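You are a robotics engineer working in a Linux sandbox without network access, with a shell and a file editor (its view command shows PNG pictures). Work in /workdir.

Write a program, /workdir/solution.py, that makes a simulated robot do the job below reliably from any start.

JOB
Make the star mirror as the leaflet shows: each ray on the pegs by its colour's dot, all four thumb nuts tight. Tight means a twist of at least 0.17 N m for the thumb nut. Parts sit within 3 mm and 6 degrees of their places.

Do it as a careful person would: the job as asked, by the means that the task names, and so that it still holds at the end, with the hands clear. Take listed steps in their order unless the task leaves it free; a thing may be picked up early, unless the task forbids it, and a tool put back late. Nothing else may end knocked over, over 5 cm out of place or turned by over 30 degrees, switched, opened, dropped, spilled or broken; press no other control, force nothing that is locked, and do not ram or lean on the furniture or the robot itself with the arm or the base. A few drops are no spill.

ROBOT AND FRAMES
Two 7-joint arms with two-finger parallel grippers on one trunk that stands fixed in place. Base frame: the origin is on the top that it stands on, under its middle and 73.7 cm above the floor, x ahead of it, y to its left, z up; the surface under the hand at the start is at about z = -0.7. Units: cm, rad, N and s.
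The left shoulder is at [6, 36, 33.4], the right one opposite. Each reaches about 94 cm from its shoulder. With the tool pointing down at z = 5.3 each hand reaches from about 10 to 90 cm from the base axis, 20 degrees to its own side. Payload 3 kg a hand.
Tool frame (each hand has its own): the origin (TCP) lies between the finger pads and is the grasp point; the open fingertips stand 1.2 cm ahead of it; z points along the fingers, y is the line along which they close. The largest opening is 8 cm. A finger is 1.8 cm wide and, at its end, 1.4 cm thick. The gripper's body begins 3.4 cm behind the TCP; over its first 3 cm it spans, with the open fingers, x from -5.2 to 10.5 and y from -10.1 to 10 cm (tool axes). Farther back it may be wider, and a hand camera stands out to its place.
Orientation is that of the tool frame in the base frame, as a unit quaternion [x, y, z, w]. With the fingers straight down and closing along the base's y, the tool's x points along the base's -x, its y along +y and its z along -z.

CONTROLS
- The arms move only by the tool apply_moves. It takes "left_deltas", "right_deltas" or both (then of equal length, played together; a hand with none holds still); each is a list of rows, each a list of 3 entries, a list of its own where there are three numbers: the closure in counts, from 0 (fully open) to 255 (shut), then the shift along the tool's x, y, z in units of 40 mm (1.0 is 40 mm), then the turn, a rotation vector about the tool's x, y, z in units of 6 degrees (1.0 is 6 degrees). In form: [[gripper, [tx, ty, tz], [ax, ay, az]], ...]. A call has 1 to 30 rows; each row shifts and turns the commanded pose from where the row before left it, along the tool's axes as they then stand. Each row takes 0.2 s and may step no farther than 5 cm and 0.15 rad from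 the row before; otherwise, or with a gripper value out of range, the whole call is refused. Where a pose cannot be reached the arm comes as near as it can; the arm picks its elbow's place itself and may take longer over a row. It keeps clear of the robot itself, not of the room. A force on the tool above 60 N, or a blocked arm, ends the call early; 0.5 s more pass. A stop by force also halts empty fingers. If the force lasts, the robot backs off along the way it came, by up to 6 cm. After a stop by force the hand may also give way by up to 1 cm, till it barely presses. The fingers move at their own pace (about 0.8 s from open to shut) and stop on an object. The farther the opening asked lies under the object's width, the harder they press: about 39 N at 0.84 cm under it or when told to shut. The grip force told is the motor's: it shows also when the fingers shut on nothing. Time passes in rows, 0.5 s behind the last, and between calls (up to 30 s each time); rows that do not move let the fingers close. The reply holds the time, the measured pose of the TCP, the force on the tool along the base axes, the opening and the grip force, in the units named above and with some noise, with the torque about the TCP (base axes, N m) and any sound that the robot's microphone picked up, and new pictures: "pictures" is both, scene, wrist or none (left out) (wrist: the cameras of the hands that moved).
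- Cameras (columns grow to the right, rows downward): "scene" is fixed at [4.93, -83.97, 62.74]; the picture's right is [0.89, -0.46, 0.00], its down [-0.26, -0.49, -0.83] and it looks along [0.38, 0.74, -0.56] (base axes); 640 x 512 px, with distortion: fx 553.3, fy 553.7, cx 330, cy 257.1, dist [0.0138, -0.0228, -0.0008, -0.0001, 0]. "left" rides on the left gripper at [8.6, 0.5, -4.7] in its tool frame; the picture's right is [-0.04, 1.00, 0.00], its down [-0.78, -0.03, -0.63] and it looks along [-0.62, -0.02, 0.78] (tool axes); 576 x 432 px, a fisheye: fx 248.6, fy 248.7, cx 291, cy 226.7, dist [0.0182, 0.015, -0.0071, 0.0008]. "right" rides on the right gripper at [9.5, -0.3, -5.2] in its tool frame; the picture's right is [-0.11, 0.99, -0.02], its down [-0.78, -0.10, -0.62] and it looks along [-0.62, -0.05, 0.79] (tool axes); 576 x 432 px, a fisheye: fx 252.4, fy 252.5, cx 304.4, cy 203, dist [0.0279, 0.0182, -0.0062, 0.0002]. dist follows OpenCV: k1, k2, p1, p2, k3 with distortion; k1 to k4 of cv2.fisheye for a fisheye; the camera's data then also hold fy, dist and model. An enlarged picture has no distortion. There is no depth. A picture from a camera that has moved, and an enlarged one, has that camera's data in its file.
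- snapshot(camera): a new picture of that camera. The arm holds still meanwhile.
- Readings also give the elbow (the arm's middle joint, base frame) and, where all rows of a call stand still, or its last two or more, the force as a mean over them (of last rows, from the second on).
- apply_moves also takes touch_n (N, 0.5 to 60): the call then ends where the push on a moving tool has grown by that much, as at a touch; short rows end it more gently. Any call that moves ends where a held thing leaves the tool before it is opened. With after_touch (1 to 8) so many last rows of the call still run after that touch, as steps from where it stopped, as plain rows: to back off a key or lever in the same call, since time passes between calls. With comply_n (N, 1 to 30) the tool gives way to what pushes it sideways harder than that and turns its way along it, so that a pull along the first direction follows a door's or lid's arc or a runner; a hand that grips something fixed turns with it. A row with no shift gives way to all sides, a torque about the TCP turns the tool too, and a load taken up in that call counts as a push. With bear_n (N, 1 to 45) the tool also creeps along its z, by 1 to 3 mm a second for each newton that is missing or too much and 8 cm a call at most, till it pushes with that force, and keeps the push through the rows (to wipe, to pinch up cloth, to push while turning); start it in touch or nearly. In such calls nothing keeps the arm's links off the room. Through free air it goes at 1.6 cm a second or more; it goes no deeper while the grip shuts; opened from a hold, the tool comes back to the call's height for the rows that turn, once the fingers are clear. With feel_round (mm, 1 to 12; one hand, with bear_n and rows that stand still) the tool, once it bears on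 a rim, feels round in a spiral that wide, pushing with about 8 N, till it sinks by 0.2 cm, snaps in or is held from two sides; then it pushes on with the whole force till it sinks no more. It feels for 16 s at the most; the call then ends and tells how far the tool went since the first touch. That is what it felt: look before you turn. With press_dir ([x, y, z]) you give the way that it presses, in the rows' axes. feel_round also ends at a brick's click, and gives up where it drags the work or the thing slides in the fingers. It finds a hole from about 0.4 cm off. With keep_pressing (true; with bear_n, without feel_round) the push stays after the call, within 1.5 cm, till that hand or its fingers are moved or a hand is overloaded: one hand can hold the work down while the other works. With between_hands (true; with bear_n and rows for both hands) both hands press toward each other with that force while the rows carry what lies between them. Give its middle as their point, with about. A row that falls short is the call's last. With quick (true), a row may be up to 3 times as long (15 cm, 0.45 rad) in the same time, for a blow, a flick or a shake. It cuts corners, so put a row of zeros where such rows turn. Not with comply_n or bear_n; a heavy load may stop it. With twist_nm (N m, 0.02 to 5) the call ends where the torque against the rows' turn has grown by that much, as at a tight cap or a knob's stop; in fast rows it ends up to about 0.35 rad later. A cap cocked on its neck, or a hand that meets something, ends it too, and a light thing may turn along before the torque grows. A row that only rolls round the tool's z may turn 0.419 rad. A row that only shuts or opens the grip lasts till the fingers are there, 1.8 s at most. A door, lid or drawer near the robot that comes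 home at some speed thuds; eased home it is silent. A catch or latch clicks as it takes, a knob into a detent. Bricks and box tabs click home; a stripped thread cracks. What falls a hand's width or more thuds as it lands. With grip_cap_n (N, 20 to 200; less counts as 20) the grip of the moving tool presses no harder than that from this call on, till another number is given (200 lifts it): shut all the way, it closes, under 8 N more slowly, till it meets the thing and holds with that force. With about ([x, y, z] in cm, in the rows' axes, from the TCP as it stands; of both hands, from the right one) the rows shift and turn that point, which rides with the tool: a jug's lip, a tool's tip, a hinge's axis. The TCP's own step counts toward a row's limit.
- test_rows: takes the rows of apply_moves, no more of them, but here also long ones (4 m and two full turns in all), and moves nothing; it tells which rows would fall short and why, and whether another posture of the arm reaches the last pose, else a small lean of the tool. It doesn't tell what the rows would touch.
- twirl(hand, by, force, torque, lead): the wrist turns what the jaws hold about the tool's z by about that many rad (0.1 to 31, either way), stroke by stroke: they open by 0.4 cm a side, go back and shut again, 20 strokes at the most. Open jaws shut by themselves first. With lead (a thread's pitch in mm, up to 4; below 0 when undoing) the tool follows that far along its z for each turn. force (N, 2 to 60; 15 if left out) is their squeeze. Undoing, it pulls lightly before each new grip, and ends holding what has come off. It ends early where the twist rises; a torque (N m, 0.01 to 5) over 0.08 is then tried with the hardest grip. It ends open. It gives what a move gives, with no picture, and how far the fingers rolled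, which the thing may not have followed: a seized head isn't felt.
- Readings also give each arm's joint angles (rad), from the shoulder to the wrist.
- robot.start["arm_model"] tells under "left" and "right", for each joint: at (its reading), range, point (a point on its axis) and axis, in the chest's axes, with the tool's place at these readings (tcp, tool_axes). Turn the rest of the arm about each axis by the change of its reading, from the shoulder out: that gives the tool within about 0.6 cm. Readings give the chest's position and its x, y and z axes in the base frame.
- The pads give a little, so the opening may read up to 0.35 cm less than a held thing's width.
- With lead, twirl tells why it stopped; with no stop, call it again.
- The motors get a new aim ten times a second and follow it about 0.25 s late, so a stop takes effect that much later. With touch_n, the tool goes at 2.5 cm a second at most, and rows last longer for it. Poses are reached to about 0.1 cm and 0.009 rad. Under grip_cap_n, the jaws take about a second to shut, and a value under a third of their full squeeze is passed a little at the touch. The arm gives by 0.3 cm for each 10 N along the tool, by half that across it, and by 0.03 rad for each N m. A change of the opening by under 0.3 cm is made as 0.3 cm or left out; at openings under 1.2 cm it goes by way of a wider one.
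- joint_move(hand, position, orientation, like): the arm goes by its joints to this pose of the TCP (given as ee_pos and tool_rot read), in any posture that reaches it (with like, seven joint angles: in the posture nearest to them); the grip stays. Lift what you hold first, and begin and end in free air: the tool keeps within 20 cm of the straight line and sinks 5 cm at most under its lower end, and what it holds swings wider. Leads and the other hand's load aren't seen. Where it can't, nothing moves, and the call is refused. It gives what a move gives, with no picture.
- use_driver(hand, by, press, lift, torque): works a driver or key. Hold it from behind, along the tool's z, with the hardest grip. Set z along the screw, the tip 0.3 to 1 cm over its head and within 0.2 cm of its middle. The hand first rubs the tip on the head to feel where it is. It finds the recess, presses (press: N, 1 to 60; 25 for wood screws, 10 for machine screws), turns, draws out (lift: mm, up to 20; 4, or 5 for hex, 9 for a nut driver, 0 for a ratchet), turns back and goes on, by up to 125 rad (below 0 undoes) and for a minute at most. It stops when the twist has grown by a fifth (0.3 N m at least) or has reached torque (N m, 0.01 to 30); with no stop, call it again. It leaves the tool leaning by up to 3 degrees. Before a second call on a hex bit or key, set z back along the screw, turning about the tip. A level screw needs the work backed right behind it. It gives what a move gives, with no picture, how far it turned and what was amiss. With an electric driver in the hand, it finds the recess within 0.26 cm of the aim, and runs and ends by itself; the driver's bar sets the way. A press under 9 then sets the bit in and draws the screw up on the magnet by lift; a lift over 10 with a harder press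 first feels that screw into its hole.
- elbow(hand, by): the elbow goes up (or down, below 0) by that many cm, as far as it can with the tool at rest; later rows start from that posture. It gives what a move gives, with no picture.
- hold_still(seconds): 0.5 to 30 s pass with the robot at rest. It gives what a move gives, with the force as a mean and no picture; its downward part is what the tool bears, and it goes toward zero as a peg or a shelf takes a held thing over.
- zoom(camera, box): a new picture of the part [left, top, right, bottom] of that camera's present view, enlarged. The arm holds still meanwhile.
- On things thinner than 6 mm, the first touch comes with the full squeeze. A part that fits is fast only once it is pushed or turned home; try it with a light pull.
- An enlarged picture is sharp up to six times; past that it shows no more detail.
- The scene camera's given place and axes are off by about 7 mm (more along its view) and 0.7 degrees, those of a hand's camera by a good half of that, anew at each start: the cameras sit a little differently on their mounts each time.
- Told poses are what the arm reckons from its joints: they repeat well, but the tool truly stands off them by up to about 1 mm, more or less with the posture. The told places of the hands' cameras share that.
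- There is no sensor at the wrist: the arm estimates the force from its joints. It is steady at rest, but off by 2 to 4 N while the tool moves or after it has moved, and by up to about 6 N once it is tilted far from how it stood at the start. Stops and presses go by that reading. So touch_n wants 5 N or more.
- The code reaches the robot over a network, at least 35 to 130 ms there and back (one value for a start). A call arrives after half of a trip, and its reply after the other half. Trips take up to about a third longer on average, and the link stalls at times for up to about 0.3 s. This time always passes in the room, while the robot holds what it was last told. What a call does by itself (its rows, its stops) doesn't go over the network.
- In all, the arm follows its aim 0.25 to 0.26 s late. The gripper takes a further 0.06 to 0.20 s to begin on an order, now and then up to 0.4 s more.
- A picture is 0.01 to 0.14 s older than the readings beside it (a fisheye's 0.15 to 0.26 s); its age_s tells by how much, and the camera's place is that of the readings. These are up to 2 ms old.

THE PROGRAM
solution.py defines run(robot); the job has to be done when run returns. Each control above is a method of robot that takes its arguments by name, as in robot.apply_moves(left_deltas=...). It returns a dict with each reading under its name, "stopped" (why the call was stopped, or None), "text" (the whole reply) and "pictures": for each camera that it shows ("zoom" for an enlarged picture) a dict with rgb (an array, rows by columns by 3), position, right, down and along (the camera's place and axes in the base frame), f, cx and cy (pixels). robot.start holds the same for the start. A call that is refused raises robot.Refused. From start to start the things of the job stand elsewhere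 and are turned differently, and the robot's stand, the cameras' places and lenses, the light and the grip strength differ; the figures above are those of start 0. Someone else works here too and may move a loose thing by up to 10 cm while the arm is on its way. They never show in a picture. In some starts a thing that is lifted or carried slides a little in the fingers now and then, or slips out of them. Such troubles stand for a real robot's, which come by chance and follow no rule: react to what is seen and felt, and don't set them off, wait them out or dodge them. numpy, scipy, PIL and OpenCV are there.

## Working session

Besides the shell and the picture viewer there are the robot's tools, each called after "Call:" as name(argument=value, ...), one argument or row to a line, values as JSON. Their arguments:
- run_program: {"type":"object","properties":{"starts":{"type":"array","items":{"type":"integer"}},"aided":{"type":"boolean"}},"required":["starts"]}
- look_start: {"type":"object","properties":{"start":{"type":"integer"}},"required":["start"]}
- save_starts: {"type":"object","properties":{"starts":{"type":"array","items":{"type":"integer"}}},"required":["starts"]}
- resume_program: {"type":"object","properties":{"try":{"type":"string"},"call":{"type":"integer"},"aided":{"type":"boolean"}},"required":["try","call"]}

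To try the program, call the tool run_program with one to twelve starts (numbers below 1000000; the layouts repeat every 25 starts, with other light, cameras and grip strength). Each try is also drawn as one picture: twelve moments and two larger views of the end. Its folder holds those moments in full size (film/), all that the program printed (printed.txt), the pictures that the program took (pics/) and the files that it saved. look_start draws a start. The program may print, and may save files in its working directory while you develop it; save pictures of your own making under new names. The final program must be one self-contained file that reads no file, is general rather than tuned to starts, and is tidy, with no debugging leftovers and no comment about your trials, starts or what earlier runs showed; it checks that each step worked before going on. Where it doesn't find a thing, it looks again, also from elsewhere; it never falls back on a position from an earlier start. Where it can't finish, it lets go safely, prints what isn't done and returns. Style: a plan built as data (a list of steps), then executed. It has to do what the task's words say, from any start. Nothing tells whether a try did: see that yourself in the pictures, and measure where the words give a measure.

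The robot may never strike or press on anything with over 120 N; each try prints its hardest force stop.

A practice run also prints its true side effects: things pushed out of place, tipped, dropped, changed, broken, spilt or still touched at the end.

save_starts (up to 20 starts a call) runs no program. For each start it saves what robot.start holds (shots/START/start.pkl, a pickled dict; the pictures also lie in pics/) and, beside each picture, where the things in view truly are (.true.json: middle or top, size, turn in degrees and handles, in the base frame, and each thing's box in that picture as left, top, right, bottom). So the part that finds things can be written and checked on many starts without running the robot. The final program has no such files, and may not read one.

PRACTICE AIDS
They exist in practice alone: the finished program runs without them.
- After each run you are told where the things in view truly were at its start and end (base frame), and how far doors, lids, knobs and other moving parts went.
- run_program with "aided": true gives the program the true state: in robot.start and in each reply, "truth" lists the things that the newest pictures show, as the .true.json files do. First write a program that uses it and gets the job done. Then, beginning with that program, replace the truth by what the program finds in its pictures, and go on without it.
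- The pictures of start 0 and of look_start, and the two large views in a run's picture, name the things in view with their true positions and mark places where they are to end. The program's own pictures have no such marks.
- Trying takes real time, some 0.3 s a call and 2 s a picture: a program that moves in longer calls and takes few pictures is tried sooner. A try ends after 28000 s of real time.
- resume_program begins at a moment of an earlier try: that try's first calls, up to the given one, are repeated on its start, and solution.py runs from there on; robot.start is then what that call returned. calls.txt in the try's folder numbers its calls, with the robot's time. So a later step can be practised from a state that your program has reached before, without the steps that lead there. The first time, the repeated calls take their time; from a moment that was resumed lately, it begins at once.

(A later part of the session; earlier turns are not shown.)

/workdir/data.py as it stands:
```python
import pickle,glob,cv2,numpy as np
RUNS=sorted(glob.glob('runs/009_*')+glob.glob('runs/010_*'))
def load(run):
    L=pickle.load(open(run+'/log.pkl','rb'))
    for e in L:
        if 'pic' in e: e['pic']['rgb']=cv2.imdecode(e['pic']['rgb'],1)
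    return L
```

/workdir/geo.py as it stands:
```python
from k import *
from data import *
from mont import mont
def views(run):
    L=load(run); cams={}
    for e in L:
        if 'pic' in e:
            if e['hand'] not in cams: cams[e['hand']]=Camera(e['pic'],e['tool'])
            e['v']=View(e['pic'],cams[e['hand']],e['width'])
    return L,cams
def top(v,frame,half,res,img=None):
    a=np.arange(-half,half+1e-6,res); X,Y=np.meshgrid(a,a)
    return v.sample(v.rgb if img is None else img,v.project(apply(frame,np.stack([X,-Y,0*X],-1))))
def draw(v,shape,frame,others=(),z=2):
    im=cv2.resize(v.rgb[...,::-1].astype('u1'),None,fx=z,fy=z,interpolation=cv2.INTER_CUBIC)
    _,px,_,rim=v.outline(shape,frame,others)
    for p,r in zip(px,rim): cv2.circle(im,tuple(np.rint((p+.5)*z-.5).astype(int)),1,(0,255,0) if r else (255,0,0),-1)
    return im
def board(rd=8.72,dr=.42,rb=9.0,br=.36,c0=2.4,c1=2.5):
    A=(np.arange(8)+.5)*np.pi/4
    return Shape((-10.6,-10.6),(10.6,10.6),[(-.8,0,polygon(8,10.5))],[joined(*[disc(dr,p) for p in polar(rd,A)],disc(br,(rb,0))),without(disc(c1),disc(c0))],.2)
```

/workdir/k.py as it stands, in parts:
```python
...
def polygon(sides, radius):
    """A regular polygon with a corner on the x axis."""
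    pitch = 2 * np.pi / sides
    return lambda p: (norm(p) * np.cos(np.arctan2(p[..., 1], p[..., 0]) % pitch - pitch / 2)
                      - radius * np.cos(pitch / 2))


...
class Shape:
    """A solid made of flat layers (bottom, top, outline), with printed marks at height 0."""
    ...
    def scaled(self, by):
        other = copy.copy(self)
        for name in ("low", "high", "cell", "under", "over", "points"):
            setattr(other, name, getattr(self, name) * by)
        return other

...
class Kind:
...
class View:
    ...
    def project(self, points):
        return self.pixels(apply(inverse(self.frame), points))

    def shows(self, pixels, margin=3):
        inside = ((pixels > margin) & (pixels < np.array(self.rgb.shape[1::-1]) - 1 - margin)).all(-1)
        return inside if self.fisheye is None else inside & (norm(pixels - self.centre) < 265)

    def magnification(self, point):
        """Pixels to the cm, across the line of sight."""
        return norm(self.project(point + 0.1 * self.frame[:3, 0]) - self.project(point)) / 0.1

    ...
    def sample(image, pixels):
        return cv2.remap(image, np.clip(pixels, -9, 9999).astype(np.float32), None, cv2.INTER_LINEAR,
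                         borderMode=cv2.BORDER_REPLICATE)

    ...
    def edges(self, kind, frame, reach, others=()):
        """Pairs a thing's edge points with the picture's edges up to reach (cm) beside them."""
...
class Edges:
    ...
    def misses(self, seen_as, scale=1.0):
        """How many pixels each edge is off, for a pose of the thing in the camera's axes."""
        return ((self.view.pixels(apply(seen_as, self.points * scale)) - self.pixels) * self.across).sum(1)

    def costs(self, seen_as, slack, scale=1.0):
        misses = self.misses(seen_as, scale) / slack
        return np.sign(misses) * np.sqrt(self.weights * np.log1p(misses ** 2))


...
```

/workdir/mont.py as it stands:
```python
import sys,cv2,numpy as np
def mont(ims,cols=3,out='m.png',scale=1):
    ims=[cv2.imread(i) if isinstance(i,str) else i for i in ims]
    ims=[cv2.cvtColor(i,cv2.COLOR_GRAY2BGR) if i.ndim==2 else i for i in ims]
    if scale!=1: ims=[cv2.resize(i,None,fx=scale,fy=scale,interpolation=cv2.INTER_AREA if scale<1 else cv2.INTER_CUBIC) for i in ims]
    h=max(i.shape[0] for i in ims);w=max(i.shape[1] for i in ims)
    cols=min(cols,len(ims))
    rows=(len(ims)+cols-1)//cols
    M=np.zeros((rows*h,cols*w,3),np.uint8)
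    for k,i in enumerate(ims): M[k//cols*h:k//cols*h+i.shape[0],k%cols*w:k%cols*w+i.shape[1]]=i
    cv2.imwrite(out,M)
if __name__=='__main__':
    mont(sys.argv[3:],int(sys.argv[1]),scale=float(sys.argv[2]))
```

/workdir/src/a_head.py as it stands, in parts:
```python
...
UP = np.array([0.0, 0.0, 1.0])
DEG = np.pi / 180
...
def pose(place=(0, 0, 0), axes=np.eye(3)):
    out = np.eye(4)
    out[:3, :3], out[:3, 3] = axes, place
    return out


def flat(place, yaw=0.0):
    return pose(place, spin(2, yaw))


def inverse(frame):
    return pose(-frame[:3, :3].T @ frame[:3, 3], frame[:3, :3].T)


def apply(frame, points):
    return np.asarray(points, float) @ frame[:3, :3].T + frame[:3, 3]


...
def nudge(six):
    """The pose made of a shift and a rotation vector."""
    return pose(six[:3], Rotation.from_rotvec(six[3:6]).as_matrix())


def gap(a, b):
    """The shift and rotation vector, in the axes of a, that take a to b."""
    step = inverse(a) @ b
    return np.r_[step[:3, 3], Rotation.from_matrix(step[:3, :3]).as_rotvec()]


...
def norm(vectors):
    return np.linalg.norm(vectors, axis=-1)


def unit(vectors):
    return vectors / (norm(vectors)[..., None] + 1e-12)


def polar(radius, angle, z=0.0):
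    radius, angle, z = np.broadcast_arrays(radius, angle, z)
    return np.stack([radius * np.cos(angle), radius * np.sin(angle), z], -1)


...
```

View /workdir/start0/pics/000_scene.png

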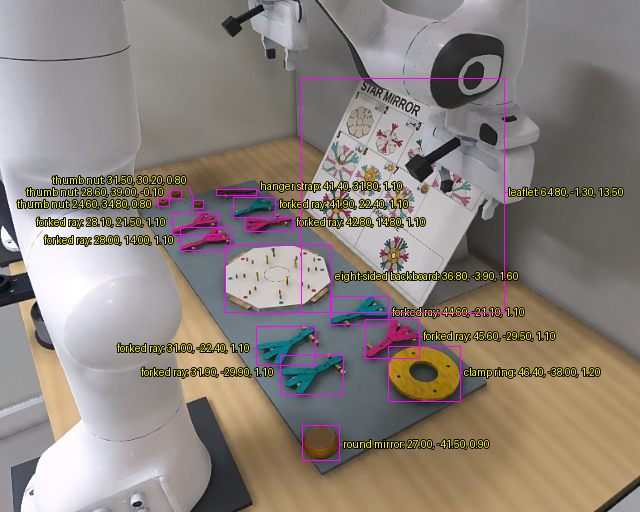

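```bash
cd /workdir && cat > t1.py <<'E'
from geo import *
L,cams=views('runs/010_start7')
print([(e['tag'],e.get('hand','')[:1]) for e in L])
print(L[-1]['truth'][:3])
mont([e['v'].rgb[...,::-1].astype('u1') for e in L if e['tag'] in('lookboard','look','cal')][:12],4,scale=.7)
E
python3 t1.py
```

```text
[('look_snap', 'l'), ('lookboard', 'l'), ('look', 'l'), ('look', 'l'), ('look_snap', 'r'), ('lookboard', 'r'), ('look', 'r'), ('look', 'r'), ('cal_snap', 'l'), ('cal', 'l'), ('cal_snap', 'l'), ('cal', 'l'), ('cal_snap', 'l'), ('cal', 'l'), ('cal_snap', 'l'), ('cal', 'l'), ('cal_snap', 'l'), ('cal', 'l'), ('ray_snap', 'l'), ('ray', 'l'), ('ray_snap', 'l'), ('ray', 'l'), ('ray_snap', 'l'), ('ray', 'l'), ('ray_snap', 'l'), ('ray', 'l'), ('strap_snap', 'l'), ('strap', 'l'), ('strap_snap', 'l'), ('strap', 'l'), ('nut_snap', 'l'), ('nut', 'l'), ('nut_snap', 'l'), ('nut', 'l'), ('nut_snap', 'l'), ('nut', 'l'), ('nut_snap', 'l'), ('nut', 'l'), ('nut_snap', 'l'), ('nut', 'l'), ('nut_snap', 'l'), ('nut', 'l'), ('nut_snap', 'l'), ('nut', 'l'), ('nut_snap', 'l'), ('nut', 'l'), ('cal_snap', 'r'), ('cal', 'r'), ('cal_snap', 'r'), ('cal', 'r'), ('cal_snap', 'r'), ('cal', 'r'), ('cal_snap', 'r'), ('cal', 'r'), ('cal_snap', 'r'), ('cal', 'r'), ('ring_snap', 'r'), ('ring', 'r'), ('ring_snap', 'r'), ('ring', 'r'), ('ray_snap', 'r'), ('ray', 'r'), ('ray_snap', 'r'), ('ray', 'r'), ('ray_snap', 'r'), ('ray', 'r'), ('ray_snap', 'r'), ('ray', 'r'), ('mirror_snap', 'r'), ('mirror', 'r'), ('mirror_snap', 'r'), ('mirror', 'r'), ('truth', '')]
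[{'name': 'forked ray', 'centre': [29.5, -0.8, 1.0], 'size': [10.6, 5.9, 0.4], 'yaw': 180.0, 'tilt': 0, 'foot_top_z': [0.8, 1.2]}, {'name': 'forked ray', 'centre': [21.6, 43.3, 1.0], 'size': [10.6, 5.9, 0.4], 'yaw': 10.0, 'tilt': 0, 'foot_top_z': [0.8, 1.2]}, {'name': 'forked ray', 'centre': [43.5, 1.8, 1.0], 'size': [10.6, 5.9, 0.4], 'yaw': -160.0, 'tilt': 0, 'foot_top_z': [0.8, 1.2]}]
```

View /workdir/m.png

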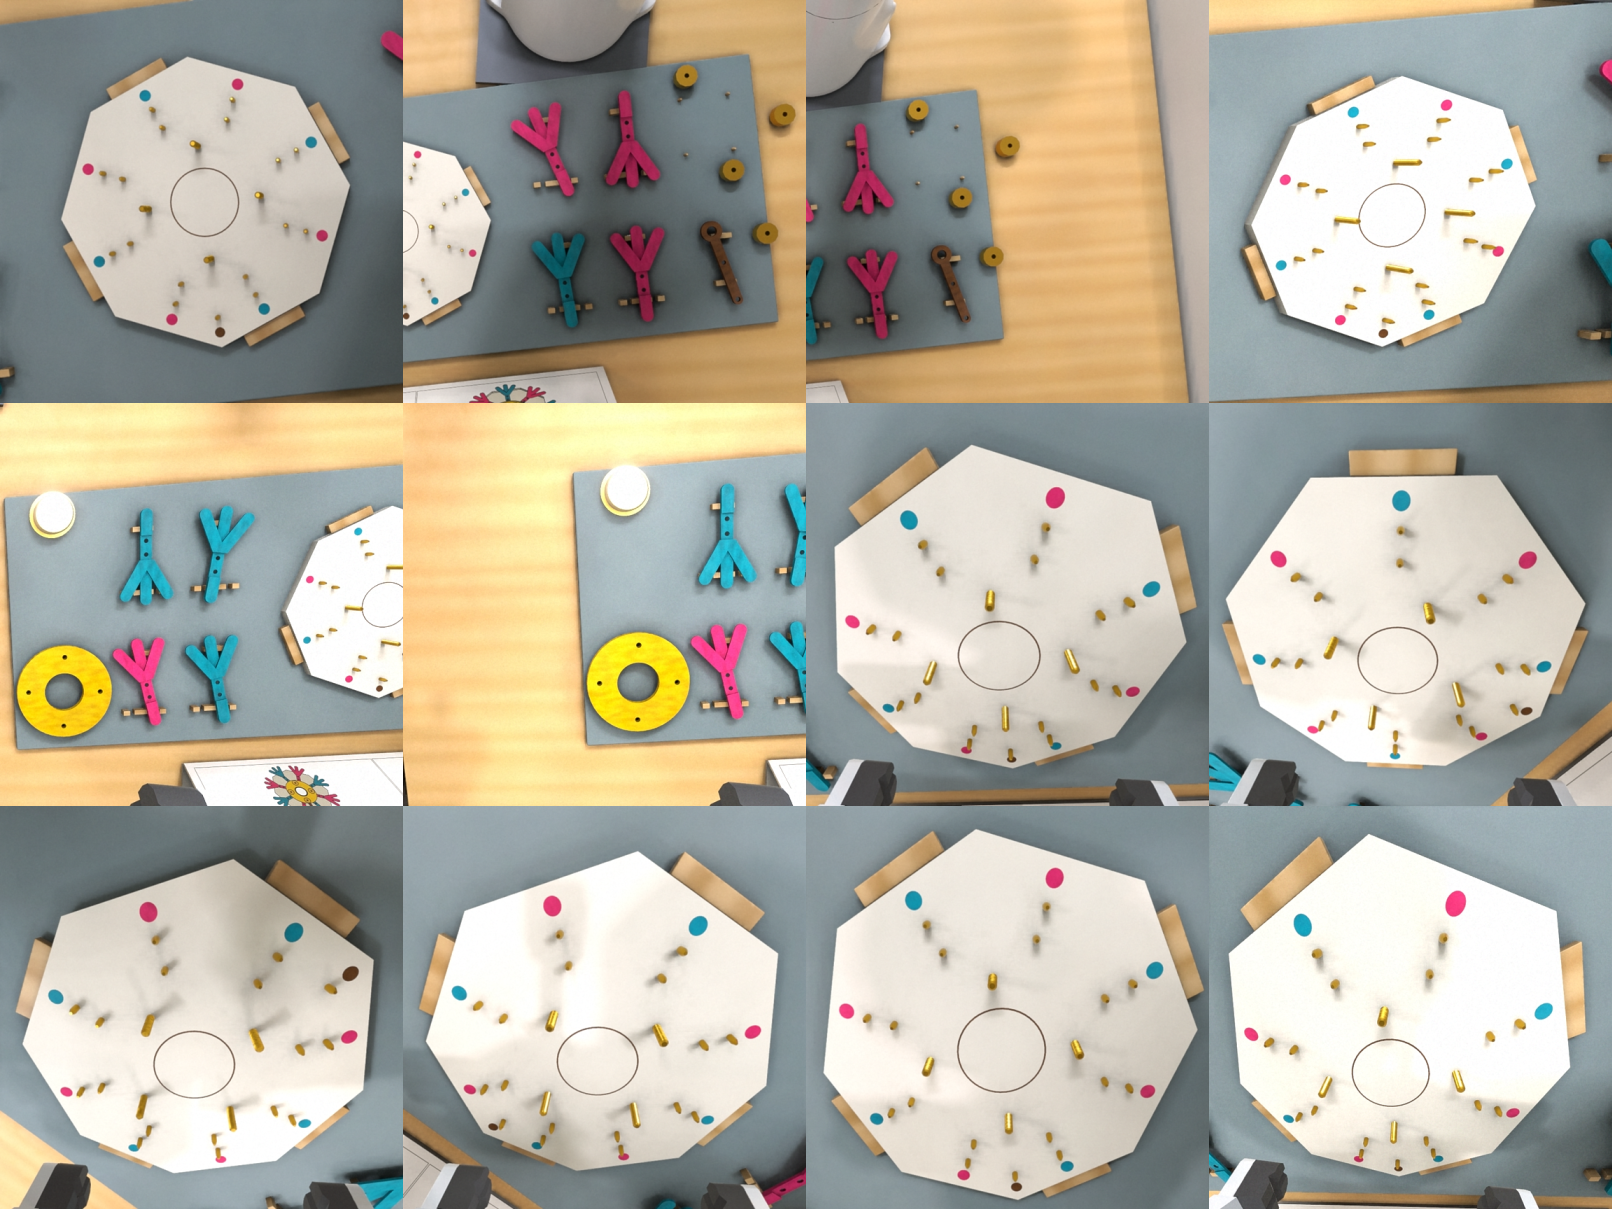

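```bash
cd /workdir && cat > t2.py <<'E'
from geo import *
import time
B=Kind('board','white',board(),True)
def fit1(kind,frame,v,reaches,scale=1,sig=(9,9,9,1,1,1)):
    f0=frame
    for reach in reaches:
        E=v.edges(kind,frame,reach); Ci=inverse(v.frame); sl=max(.6,.3*reach*v.magnification(frame[:3,3]))
        r=least_squares(lambda s:np.r_[E.costs(Ci@frame@nudge(s),sl),gap(f0,frame@nudge(s))/sig],np.zeros(6),method='lm',max_nfev=60)
        frame=frame@nudge(r.x)
    return frame,E
def board0(L):
    T=L[-1]['truth']; rays=[t for t in T if 'ray' in t['name']]
    bb=[t for t in T if 'board' in t['name']]
    yaw=([t for t in T if 'leaf' in t['name']][0]['yaw']+90)*DEG
    return bb,np.mean([t['centre'] for t in rays],0),yaw,rays[0]['size']
if __name__=='__main__':
  for run in RUNS:
    L,cams=views(run); print(run,board0(L), {t['name']:t['size'] for t in L[-1]['truth']})
E
python3 t2.py; cat shots/7/pics/*scene*.true.json | head -c 1500; ls shots/7 shots/7/pics
```

```text
runs/009_start10 ([{'name': 'eight-sided backboard', 'centre': [32.8, 24.2, 1.6], 'size': [21.6, 21.6, 2.9], 'yaw': -84.0, 'tilt': 0, 'foot_top_z': [0.2, 3.1]}, {'name': 'mirror kit board', 'centre': [32.8, 24.2, 0.3], 'size': [83.7, 30.4, 1.8], 'yaw': -84.0, 'tilt': 0, 'foot_top_z': [-0.6, 1.1]}], array([32.7875, 24.1125,  1.2   ]), 0.10471975511965978, [10.7, 6.0, 0.4]) {'forked ray': [10.7, 6.0, 0.4], 'hanger strap': [2.3, 9.8, 0.4], 'round mirror': [5.1, 5.1, 1.5], 'clamp ring': [11.0, 11.0, 0.6], 'thumb nut': [2.4, 2.4, 1.2], 'leaflet': [42.8, 19.6, 27.0], 'eight-sided backboard': [21.6, 21.6, 2.9], 'mirror kit board': [83.7, 30.4, 1.8]}
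runs/009_start5 ([{'name': 'eight-sided backboard', 'centre': [34.7, 3.3, 1.5], 'size': [21.4, 21.4, 2.8], 'yaw': -88.0, 'tilt': 0, 'foot_top_z': [0.0, 2.9]}], array([34.6125,  3.575 ,  1.    ]), 0.017453292519943295, [10.6, 5.9, 0.4]) {'forked ray': [10.6, 5.9, 0.4], 'hanger strap': [2.3, 9.7, 0.4], 'round mirror': [5.1, 5.1, 1.5], 'clamp ring': [10.9, 10.9, 0.6], 'thumb nut': [2.4, 2.4, 1.2], 'leaflet': [42.2, 19.3, 26.6], 'eight-sided backboard': [21.4, 21.4, 2.8]}
runs/010_start25 ([{'name': 'eight-sided backboard', 'centre': [36.8, -3.8, 1.6], 'size': [21.0, 21.0, 2.8], 'yaw': -86.0, 'tilt': 0, 'foot_top_z': [0.2, 2.9]}, {'name': 'mirror kit board', 'centre': [36.8, -3.8, 0.2], 'size': [81.4, 29.6, 1.7], 'yaw': -86.0, 'tilt': 0, 'foot_top_z': [-0.7, 1.1]}], array([36.7375, -3.75  ,  1.1   ]), 0.05235987755982989, [10.4, 5.8, 0.4]) {'forked ray': [10.4, 5.8, 0.4], 'hanger strap': [2.2, 9.5, 0.4], 'round mirror': [5.0, 5.0, 1.5], 'clamp ring': [10.7, 10.7, 0.6], 'thumb nut': [2.3, 2.3, 1.2], 'leaflet': [44.9, 20.6, 28.4], 'eight-sided backboard': [21.0, 21.0, 2.8], 'mirror kit board': [81.4, 29.6, 1.7]}
runs/010_start26 ([{'name': 'eight-sided backboard', 'centre': [37.7, 10.8, 1.9], 'size': [22.3, 22.3, 2.9], 'yaw': -92.0, 'tilt': 0, 'foot_top_z': [0.4, 3.4]}], array([37.675 , 10.6625,  1.4   ]), -0.03490658503988659, [11.0, 6.1, 0.4]) {'forked ray': [11.0, 6.1, 0.4], 'hanger strap': [2.4, 10.1, 0.4], 'round mirror': [5.3, 5.3, 1.6], 'clamp ring': [11.4, 11.4, 0.6], 'thumb nut': [2.4, 2.4, 1.3], 'leaflet': [39.2, 18.0, 24.8], 'eight-sided backboard': [22.3, 22.3, 2.9]}
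runs/010_start28 ([{'name': 'eight-sided backboard', 'centre': [36.9, 18.5, 2.0], 'size': [22.2, 22.2, 2.9], 'yaw': -92.0, 'tilt': 0, 'foot_top_z': [0.6, 3.5]}], array([36.975 , 18.4125,  1.6   ]), -0.017453292519943295, [11.0, 6.1, 0.4]) {'forked ray': [11.0, 6.1, 0.4], 'hanger strap': [2.3, 10.1, 0.4], 'round mirror': [5.3, 5.3, 1.6], 'clamp ring': [11.3, 11.3, 0.6], 'thumb nut': [2.4, 2.4, 1.3], 'leaflet': [39.4, 18.1, 24.9], 'eight-sided backboard': [22.2, 22.2, 2.9]}
runs/010_start36 ([{'name': 'eight-sided backboard', 'centre': [38.4, 14.0, 1.6], 'size': [22.0, 22.0, 2.9], 'yaw': -103.0, 'tilt': 0, 'foot_top_z': [0.1, 3.0]}], array([38.4   , 13.8875,  1.1   ]), -0.24434609527920614, [10.9, 6.1, 0.4]) {'forked ray': [10.9, 6.1, 0.4], 'hanger strap': [2.3, 10.0, 0.4], 'round mirror': [5.2, 5.2, 1.5], 'clamp ring': [11.2, 11.2, 0.6], 'thumb nut': [2.4, 2.4, 1.3], 'leaflet': [44.8, 20.6, 28.3], 'eight-sided backboard': [22.0, 22.0, 2.9]}
runs/010_start4 ([{'name': 'eight-sided backboard', 'centre': [38.5, 3.5, 2.1], 'size': [21.9, 21.9, 2.9], 'yaw': -97.0, 'tilt': 0, 'foot_top_z': [0.7, 3.6]}], array([38.5125,  3.55  ,  1.6   ]), -0.13962634015954636, [10.9, 6.0, 0.4]) {'forked ray': [10.9, 6.0, 0.4], 'hanger strap': [2.3, 9.9, 0.4], 'round mirror': [5.2, 5.2, 1.5], 'clamp ring': [11.2, 11.2, 0.6], 'thumb nut': [2.4, 2.4, 1.3], 'leaflet': [43.4, 19.9, 27.4], 'eight-sided backboard': [21.9, 21.9, 2.9]}
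runs/010_start7 ([{'name': 'eight-sided backboard', 'centre': [33.1, 18.3, 1.5], 'size': [21.3, 21.3, 2.8], 'yaw': -80.0, 'tilt': 0, 'foot_top_z': [0.1, 2.9]}], array([33.3375, 18.4125,  1.    ]), 0.17453292519943295, [10.6, 5.9, 0.4]) {'forked ray': [10.6, 5.9, 0.4], 'hanger strap': [2.2, 9.6, 0.4], 'round mirror': [5.1, 5.1, 1.5], 'clamp ring': [10.9, 10.9, 0.6], 'thumb nut': [2.3, 2.3, 1.2], 'leaflet': [42.5, 19.5, 26.8], 'eight-sided backboard': [21.3, 21.3, 2.8]}
runs/010_start8 ([{'name': 'eight-sided backboard', 'centre': [32.8, 22.9, 1.7], 'size': [22.2, 22.2, 2.9], 'yaw': -87.0, 'tilt': 0, 'foot_top_z': [0.2, 3.1]}], array([33.025 , 22.8625,  1.2   ]), 0.03490658503988659, [11.0, 6.1, 0.4]) {'forked ray': [11.0, 6.1, 0.4], 'hanger strap': [2.3, 10.1, 0.4], 'round mirror': [5.3, 5.3, 1.6], 'clamp ring': [11.3, 11.3, 0.6], 'thumb nut': [2.4, 2.4, 1.3], 'leaflet': [41.6, 19.1, 26.3], 'eight-sided backboard': [22.2, 22.2, 2.9]}
runs/010_start9 ([{'name': 'eight-sided backboard', 'centre': [36.6, -0.1, 2.1], 'size': [21.1, 21.1, 2.8], 'yaw': -96.0, 'tilt': 0, 'foot_top_z': [0.7, 3.5]}], array([36.7125, -0.1   ,  1.6   ]), -0.10471975511965978, [10.4, 5.8, 0.4]) {'forked ray': [10.4, 5.8, 0.4], 'hanger strap': [2.2, 9.5, 0.4], 'round mirror': [5.0, 5.0, 1.5], 'clamp ring': [10.7, 10.7, 0.6], 'thumb nut': [2.3, 2.3, 1.2], 'leaflet': [42.1, 19.3, 26.6], 'eight-sided backboard': [21.1, 21.1, 2.8]}
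{"time_s": 0.0, "things": [{"name": "forked ray", "centre": [29.5, -0.8, 1.0], "size": [10.6, 5.9, 0.4], "yaw": 180.0, "tilt": 0, "foot_top_z": [0.8, 1.2], "box": [198, 365, 288, 387]}, {"name": "forked ray", "centre": [21.6, 43.3, 1.0], "size": [10.6, 5.9, 0.4], "yaw": 10.0, "tilt": 0, "foot_top_z": [0.8, 1.2], "box": [130, 270, 192, 282]}, {"name": "forked ray", "centre": [43.5, 1.8, 1.0], "size": [10.6, 5.9, 0.4], "yaw": -160.0, "tilt": 0, "foot_top_z": [0.8, 1.2], "box": [310, 342, 386, 369]}, {"name": "forked ray", "centre": [44.6, -6.2, 1.0], "size": [10.6, 5.9, 0.4], "yaw": -158.0, "tilt": 0, "foot_top_z": [0.8, 1.2], "box": [336, 365, 417, 397]}, {"name": "forked ray", "centre": [37.4, 37.2, 1.0], "size": [10.6, 5.9, 0.4], "yaw": -166.0, "tilt": 0, "foot_top_z": [0.8, 1.2], "box": [226, 275, 286, 288]}, {"name": "forked ray", "centre": [36.2, 45.6, 1.0], "size": [10.6, 5.9, 0.4], "yaw": -169.0, "tilt": 0, "foot_top_z": [0.8, 1.2], "box": [214, 264, 270, 275]}, {"name": "forked ray", "centre": [30.6, -8.5, 1.0], "size": [10.6, 5.9, 0.4], "yaw": 10.0, "tilt": 0, "foot_top_z": [0.8, 1.2], "box": [215, 381, 315, 414]}, {"name": "forked ray", "centre": [23.3, 34.9, 1.0], "size": [10.6, 5.9, 0.4], "yaw": -153.0, "tilt": 0, "foot_top_z": [0.8, 1.2], "box": [139, 282, 203, 300]}, {"name": "hanger strap", "centre": [34.5, 54.4, 1.0], "size": [2.2, 9.6, 0.4], "yaw": 114.0, "tilt": 0, "foot_top_z": [0.8, 1.2], "box": [205, 253, 249, 263]}, {"name": "round mirror", "centre": [26.shots/7:
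pics
start.pkl

shots/7/pics:
000_left.json
000_left.png
000_left.true.json
000_right.json
000_right.png
000_right.true.json
000_scene.json
000_scene.png
000_scene.true.json
```

```bash
cd /workdir && cat > t3.py <<'E'
from t2 import *
def trueboard(L):
    t=[t for t in L[-1]['truth'] if 'backboard' in t['name']][0]; s=t['size'][0]/21
    return flat((*t['centre'][:2],t['foot_top_z'][0]+.8*s),(t['yaw']+90)*DEG),s
O=Shape((-10.6,-10.6),(10.6,10.6),[(-.8,0,polygon(8,10.5))],[],.2)
if __name__=='__main__':
  ims=[]
  for run in RUNS:
    L,cams=views(run); F,s=trueboard(L); K=Kind('b','white',B.shape.scaled(s),True)
    out=[]
    for e in L:
        if e['tag']!='cal': continue
        v=e['v']; t=time.time()
        f,E=fit1(K,F,v,(1,.6,.3,.15,.08))
        m=E.misses(inverse(v.frame)@f)[E.weights>0]
        # back-project edges to plane
        d=np.c_[(E.pixels-v.centre)/v.focal,np.ones(len(E.pixels))]; Cc=inverse(f)@v.frame
        d=d@Cc[:3,:3].T; P=(Cc[:3,3]+d*((E.points[:,2]-Cc[2,3])/d[:,2])[:,None])/s; Q=E.points/s; ok=E.weights>0
        def circ(sel):
            p=P[sel&ok,:2]; r=least_squares(lambda x:norm(p-x[:2])-x[2],np.r_[p.mean(0),.4],loss='cauchy',f_scale=.02); return r.x
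        cs=np.array([circ(norm(Q-c)<.6) for c in polar(8.72,(np.arange(8)+.5)*np.pi/4)])
        cb=circ(norm(Q-(9,0,0))<.6); c0=circ(abs(norm(Q)-2.4)<.02); c1=circ(abs(norm(Q)-2.5)<.02)
        sel=ok&(norm(Q)>9.5)&(Q[:,2]>-.1); oo=np.median(polygon(8,10.5)(P[sel,:2]))
        sel=ok&(Q[:,2]<-.1); ob=np.median(polygon(8,10.5)(P[sel,:2])) if sel.any() else np.nan
        out.append([np.median(np.abs(m)),np.median(norm(cs[:,:2])),np.median(cs[:,2]),cb[0],cb[2],c0[2],c1[2],oo,time.time()-t])
    ims.append(draw(v,K.shape,f,z=1))
    print(run,np.median(out,0).round(3),np.std(out,0).round(3))
  mont(ims[:6],3,scale=.9)
E
python3 t3.py
```

```text
runs/009_start10 [ 6.800e-02  8.774e+00  4.080e-01  9.029e+00  4.120e-01  2.386e+00
  2.501e+00 -1.000e-03  8.400e-02] [0.006 0.001 0.003 0.048 0.039 0.004 0.003 0.    0.005]
runs/009_start5 [ 0.095  8.772  0.402  9.051  0.397  2.382  2.504 -0.     0.088] [0.022 0.002 0.008 0.048 0.067 0.005 0.004 0.001 0.007]
runs/010_start25 [ 7.900e-02  8.771e+00  4.010e-01  9.031e+00  3.910e-01  2.378e+00
  2.505e+00 -1.000e-03  8.300e-02] [0.017 0.001 0.002 0.085 0.041 0.004 0.003 0.    0.003]
runs/010_start26 [ 6.500e-02  8.773e+00  4.060e-01  9.013e+00  4.010e-01  2.386e+00
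  2.500e+00 -1.000e-03  8.000e-02] [0.012 0.001 0.001 0.058 0.05  0.003 0.003 0.    0.002]
runs/010_start28 [ 6.800e-02  8.775e+00  4.110e-01  9.037e+00  3.580e-01  2.387e+00
  2.499e+00 -1.000e-03  8.700e-02] [0.02  0.001 0.004 0.055 0.071 0.005 0.004 0.    0.004]
runs/010_start36 [ 0.067  8.771  0.401  9.008  0.406  2.383  2.502 -0.     0.083] [0.011 0.001 0.003 0.108 0.116 0.002 0.002 0.    0.002]
runs/010_start4 [ 0.077  8.773  0.405  9.001  0.395  2.389  2.497 -0.     0.085] [0.007 0.002 0.006 0.031 0.055 0.005 0.003 0.    0.002]
runs/010_start7 [ 0.071  8.771  0.401  9.012  0.391  2.381  2.502 -0.     0.086] [0.009 0.001 0.002 0.079 0.046 0.004 0.003 0.    0.004]
runs/010_start8 [ 0.086  8.771  0.401  9.025  0.415  2.384  2.501 -0.     0.086] [0.016 0.001 0.003 0.042 0.055 0.002 0.002 0.    0.004]
runs/010_start9 [ 0.071  8.772  0.403  8.983  0.375  2.382  2.503 -0.     0.092] [0.018 0.001 0.002 0.072 0.061 0.004 0.004 0.001 0.002]
```

View /workdir/m.png

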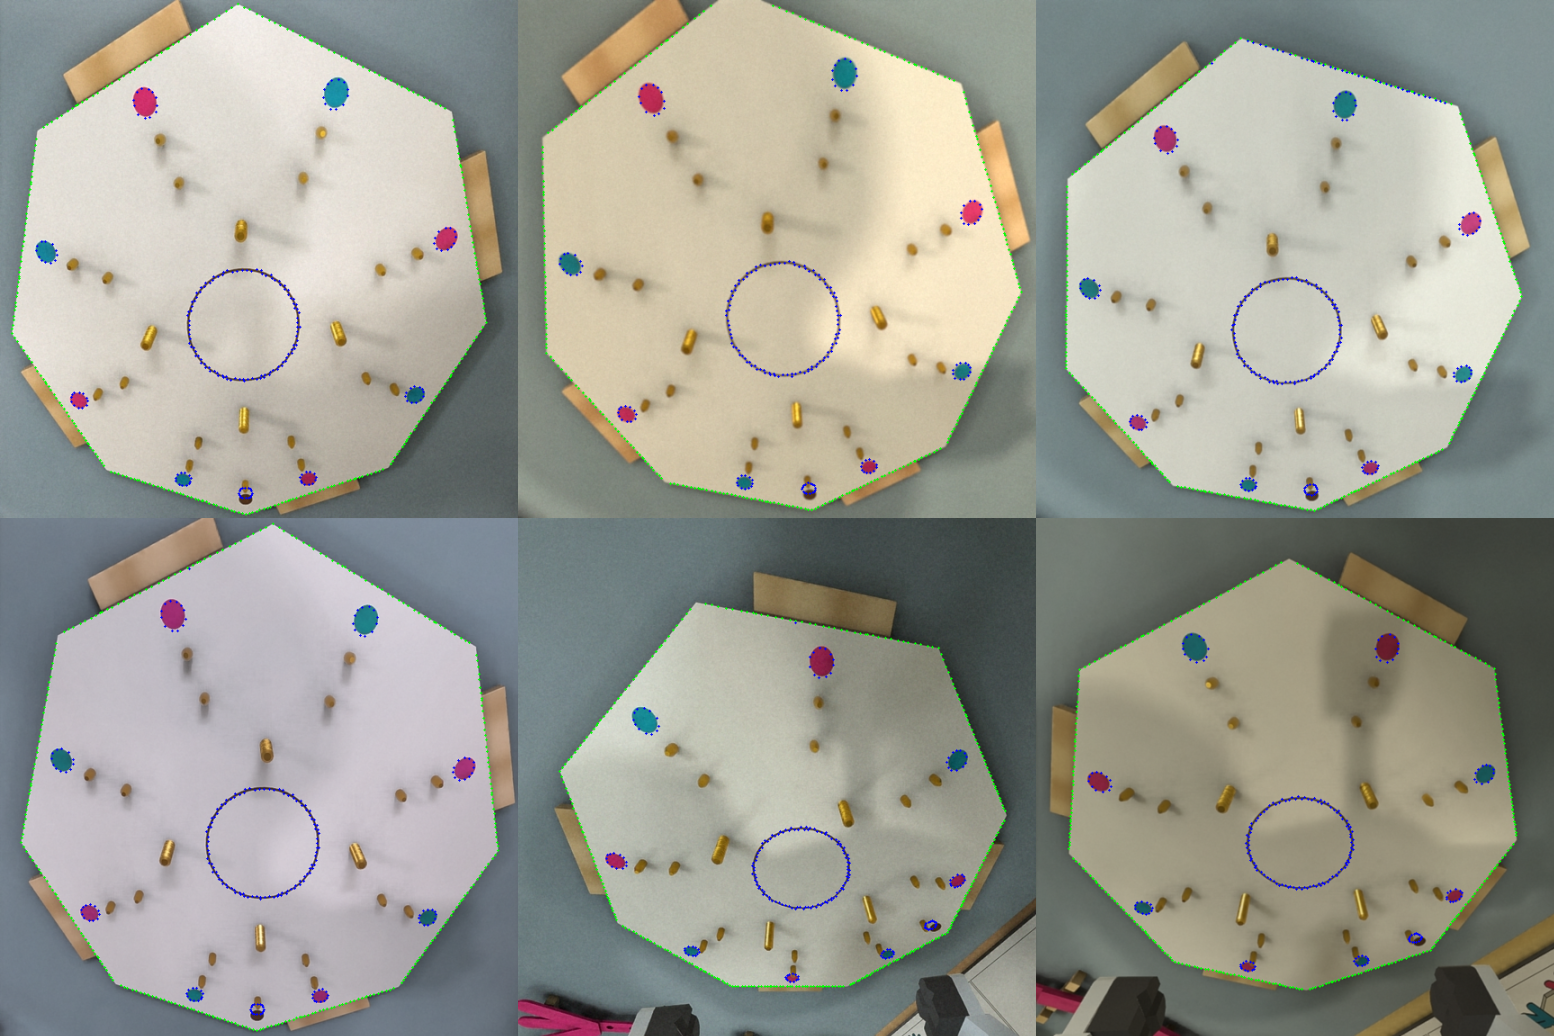

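```bash
cd /workdir && sed -i 's/def board(rd=8.72,dr=.42,rb=9.0,br=.36,c0=2.4,c1=2.5)/def board(rd=8.773,dr=.405,rb=9.35,br=.405,c0=2.385,c1=2.501)/' geo.py && cat > t4.py <<'E'
from t3 import *
np.set_printoptions(suppress=True,precision=3,linewidth=160)
acc={k:[] for k in 'abcd'}; cons={k:[] for k in 'abcd'}; brown=[]
A=(np.arange(8)+.5)*np.pi/4
for run in RUNS:
    L,cams=views(run); F,s=trueboard(L); K=Kind('b','white',B.shape.scaled(s),True)
    for e in L:
        if e['tag']!='cal': continue
        v=e['v']; f,E=fit1(K,F,v,(1,.6,.3,.15,.08))
        eye=apply(inverse(f),v.frame[:3,3])/s
        t=top(v,f@pose((9.35*s,0,0)),.8*s,.01*s)[:160,:160]
        if eye[0]>3: brown.append(t/np.median(t,(0,1)))
        for key,r,angs in (('a',4.1,np.arange(4)*np.pi/2),('b',6.1,A),('c',7.6,A),('d',8.0,[0])):
            for a in angs:
                c=polar(r,a); d=eye-c; el=np.arctan2(d[2],norm(d[:2])); side=unit(np.cross(UP,d))
                if el>55*DEG: continue
                U,H=np.meshgrid(np.arange(-.6,.601,.01),np.arange(2.6,-.5,-.01))
                px=v.project(apply(f,(c+U[...,None]*side+H[...,None]*UP)*s))
                if not v.shows(px).all(): continue
                im=v.sample(v.rgb,px); w=np.median(im,(0,1)); im=im/w
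                y=np.clip(1-im[...,2]/im[...,0]-.05,0,.3)
                rows=(H[:,0]>.2)&(H[:,0]<(1.5 if key=='a' else .5))
                u=(y[rows]*U[rows]).sum()/y[rows].sum()
                cons[key].append((side@polar(1,a),side@polar(1,a+np.pi/2),u))
                if el<42*DEG: acc[key].append((np.roll(im,-int(round(u*100)),1),el))
ims=[]
for k in 'abcd':
    c=np.array(cons[k]); r=least_squares(lambda x:c[:,:2]@x-c[:,2],[0,0],loss='cauchy',f_scale=.01); print(k,r.x,np.median(abs(r.fun)),len(c),np.mean([a[1] for a in acc[k]])/DEG)
    im=(np.clip(np.median([a[0] for a in acc[k]],0),0,1.2)*210).astype('u1')[...,::-1].copy()
    im=cv2.resize(im,None,fx=3,fy=3)
    for h in np.arange(0,2.6,.1): cv2.line(im,(0,int((2.6-h)*300)),(360 if round(h*10)%5==0 else 60,int((2.6-h)*300)),(255,0,0))
    for u in np.arange(-.3,.31,.1): cv2.line(im,(int((u+.6)*300+1),0),(int((u+.6)*300+1),930),(0,160,0))
    ims.append(im)
b=np.median(brown,0); m=b[...,0]<.65; lab,n=ndimage.label(m); m=lab==lab[80,80]; print(np.argwhere(m).mean(0),np.sqrt(m.sum()/np.pi))
mont(ims+[(np.clip(b,0,1.2)*200).astype('u1')[...,::-1]],5)
E
python3 t4.py
```

```text
a [-0.035 -0.005] 0.005752212748167189 164 nan
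numpy/_core/fromnumeric.py:3860: RuntimeWarning: Mean of empty slice.
  return _methods._mean(a, axis=axis, dtype=dtype,
numpy/_core/_methods.py:144: RuntimeWarning: invalid value encountered in scalar divide
  ret = ret.dtype.type(ret / rcount)
/workdir/t4.py:29: RuntimeWarning: invalid value encountered in cast
  im=(np.clip(np.median([a[0] for a in acc[k]],0),0,1.2)*210).astype('u1')[...,::-1].copy()
Traceback (most recent call last):
  File "/workdir/t4.py", line 29, in <module>
    im=(np.clip(np.median([a[0] for a in acc[k]],0),0,1.2)*210).astype('u1')[...,::-1].copy()
       ~~~~~~~~~~~~~~~~~~~~~~~~~~~~~~~~~~~~~~~~~~~~~~~~~~~~~~~~~~~~~~~~~~~~~^^^^^^^^^^
IndexError: invalid index to scalar variable.
```

View /workdir/m.png

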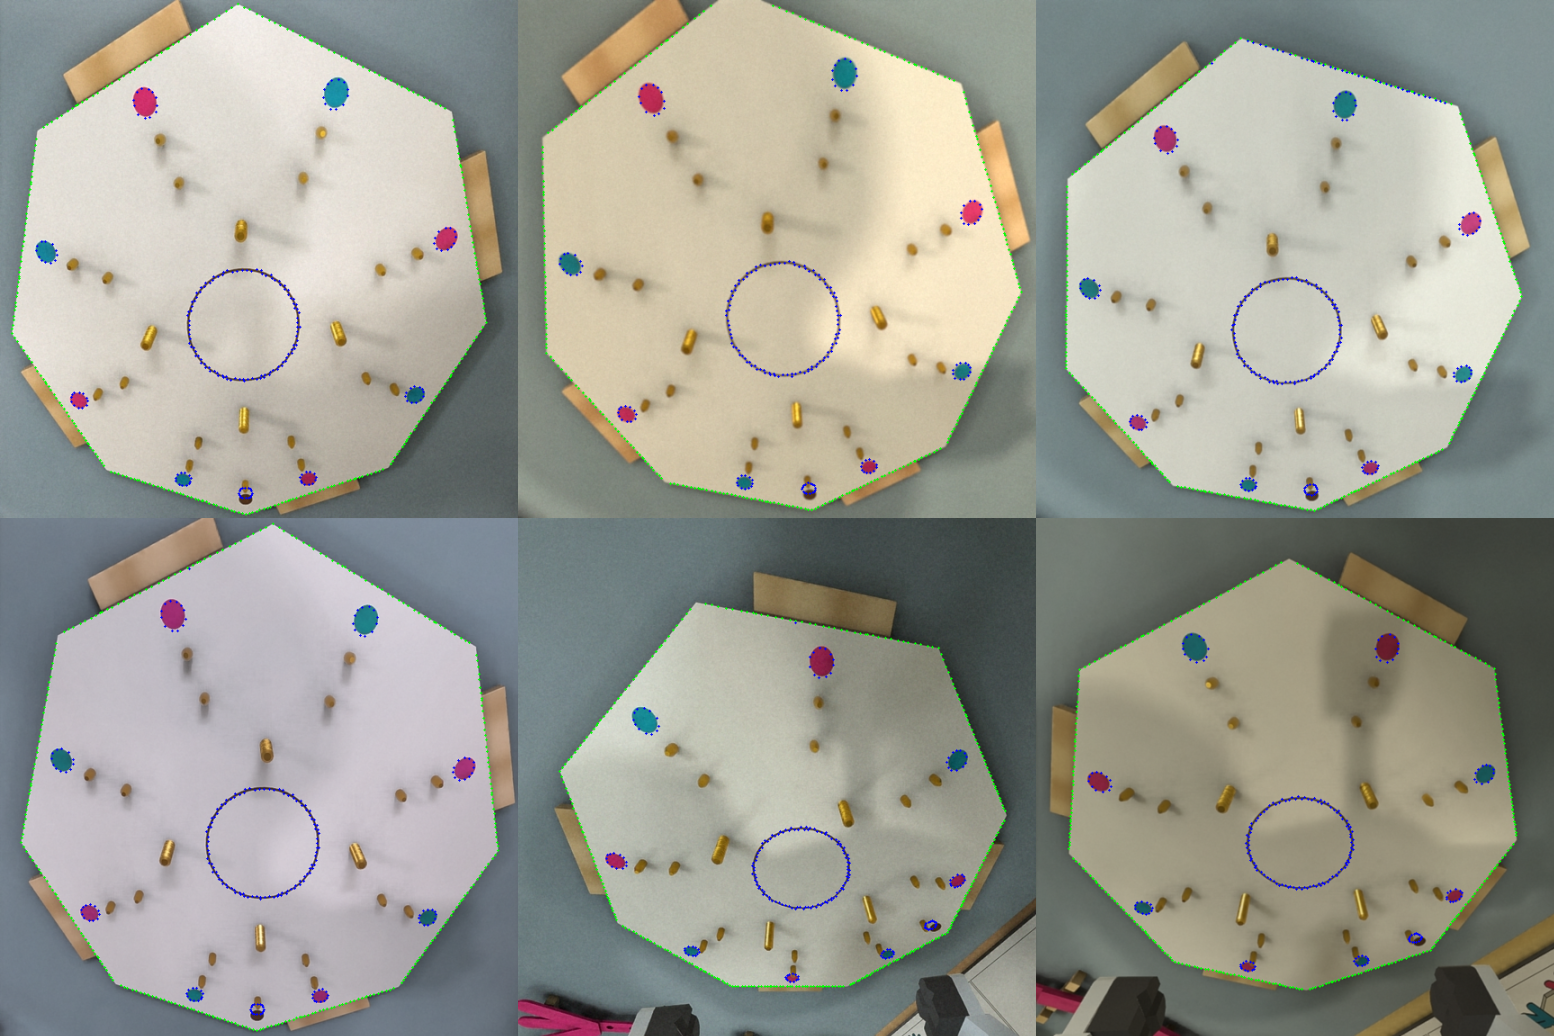

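```bash
cd /workdir && sed -i 's/if el<42\*DEG/if el<(50 if key=="a" else 44)*DEG/; s/if el>55\*DEG/if el>62*DEG/' t4.py && python3 t4.py
```

```text
a [-0.035 -0.006] 0.0048573297936560685 231 47.67728232794743
b [-0.004 -0.002] 0.001919356782924072 482 42.724188723662195
c [-0.027 -0.002] 0.0023453122615754015 520 40.97676399700815
d [ 0.312 -0.001] 0.0016776763687408117 95 41.390622266970915
[79.793 86.814] 36.266464532835606
```

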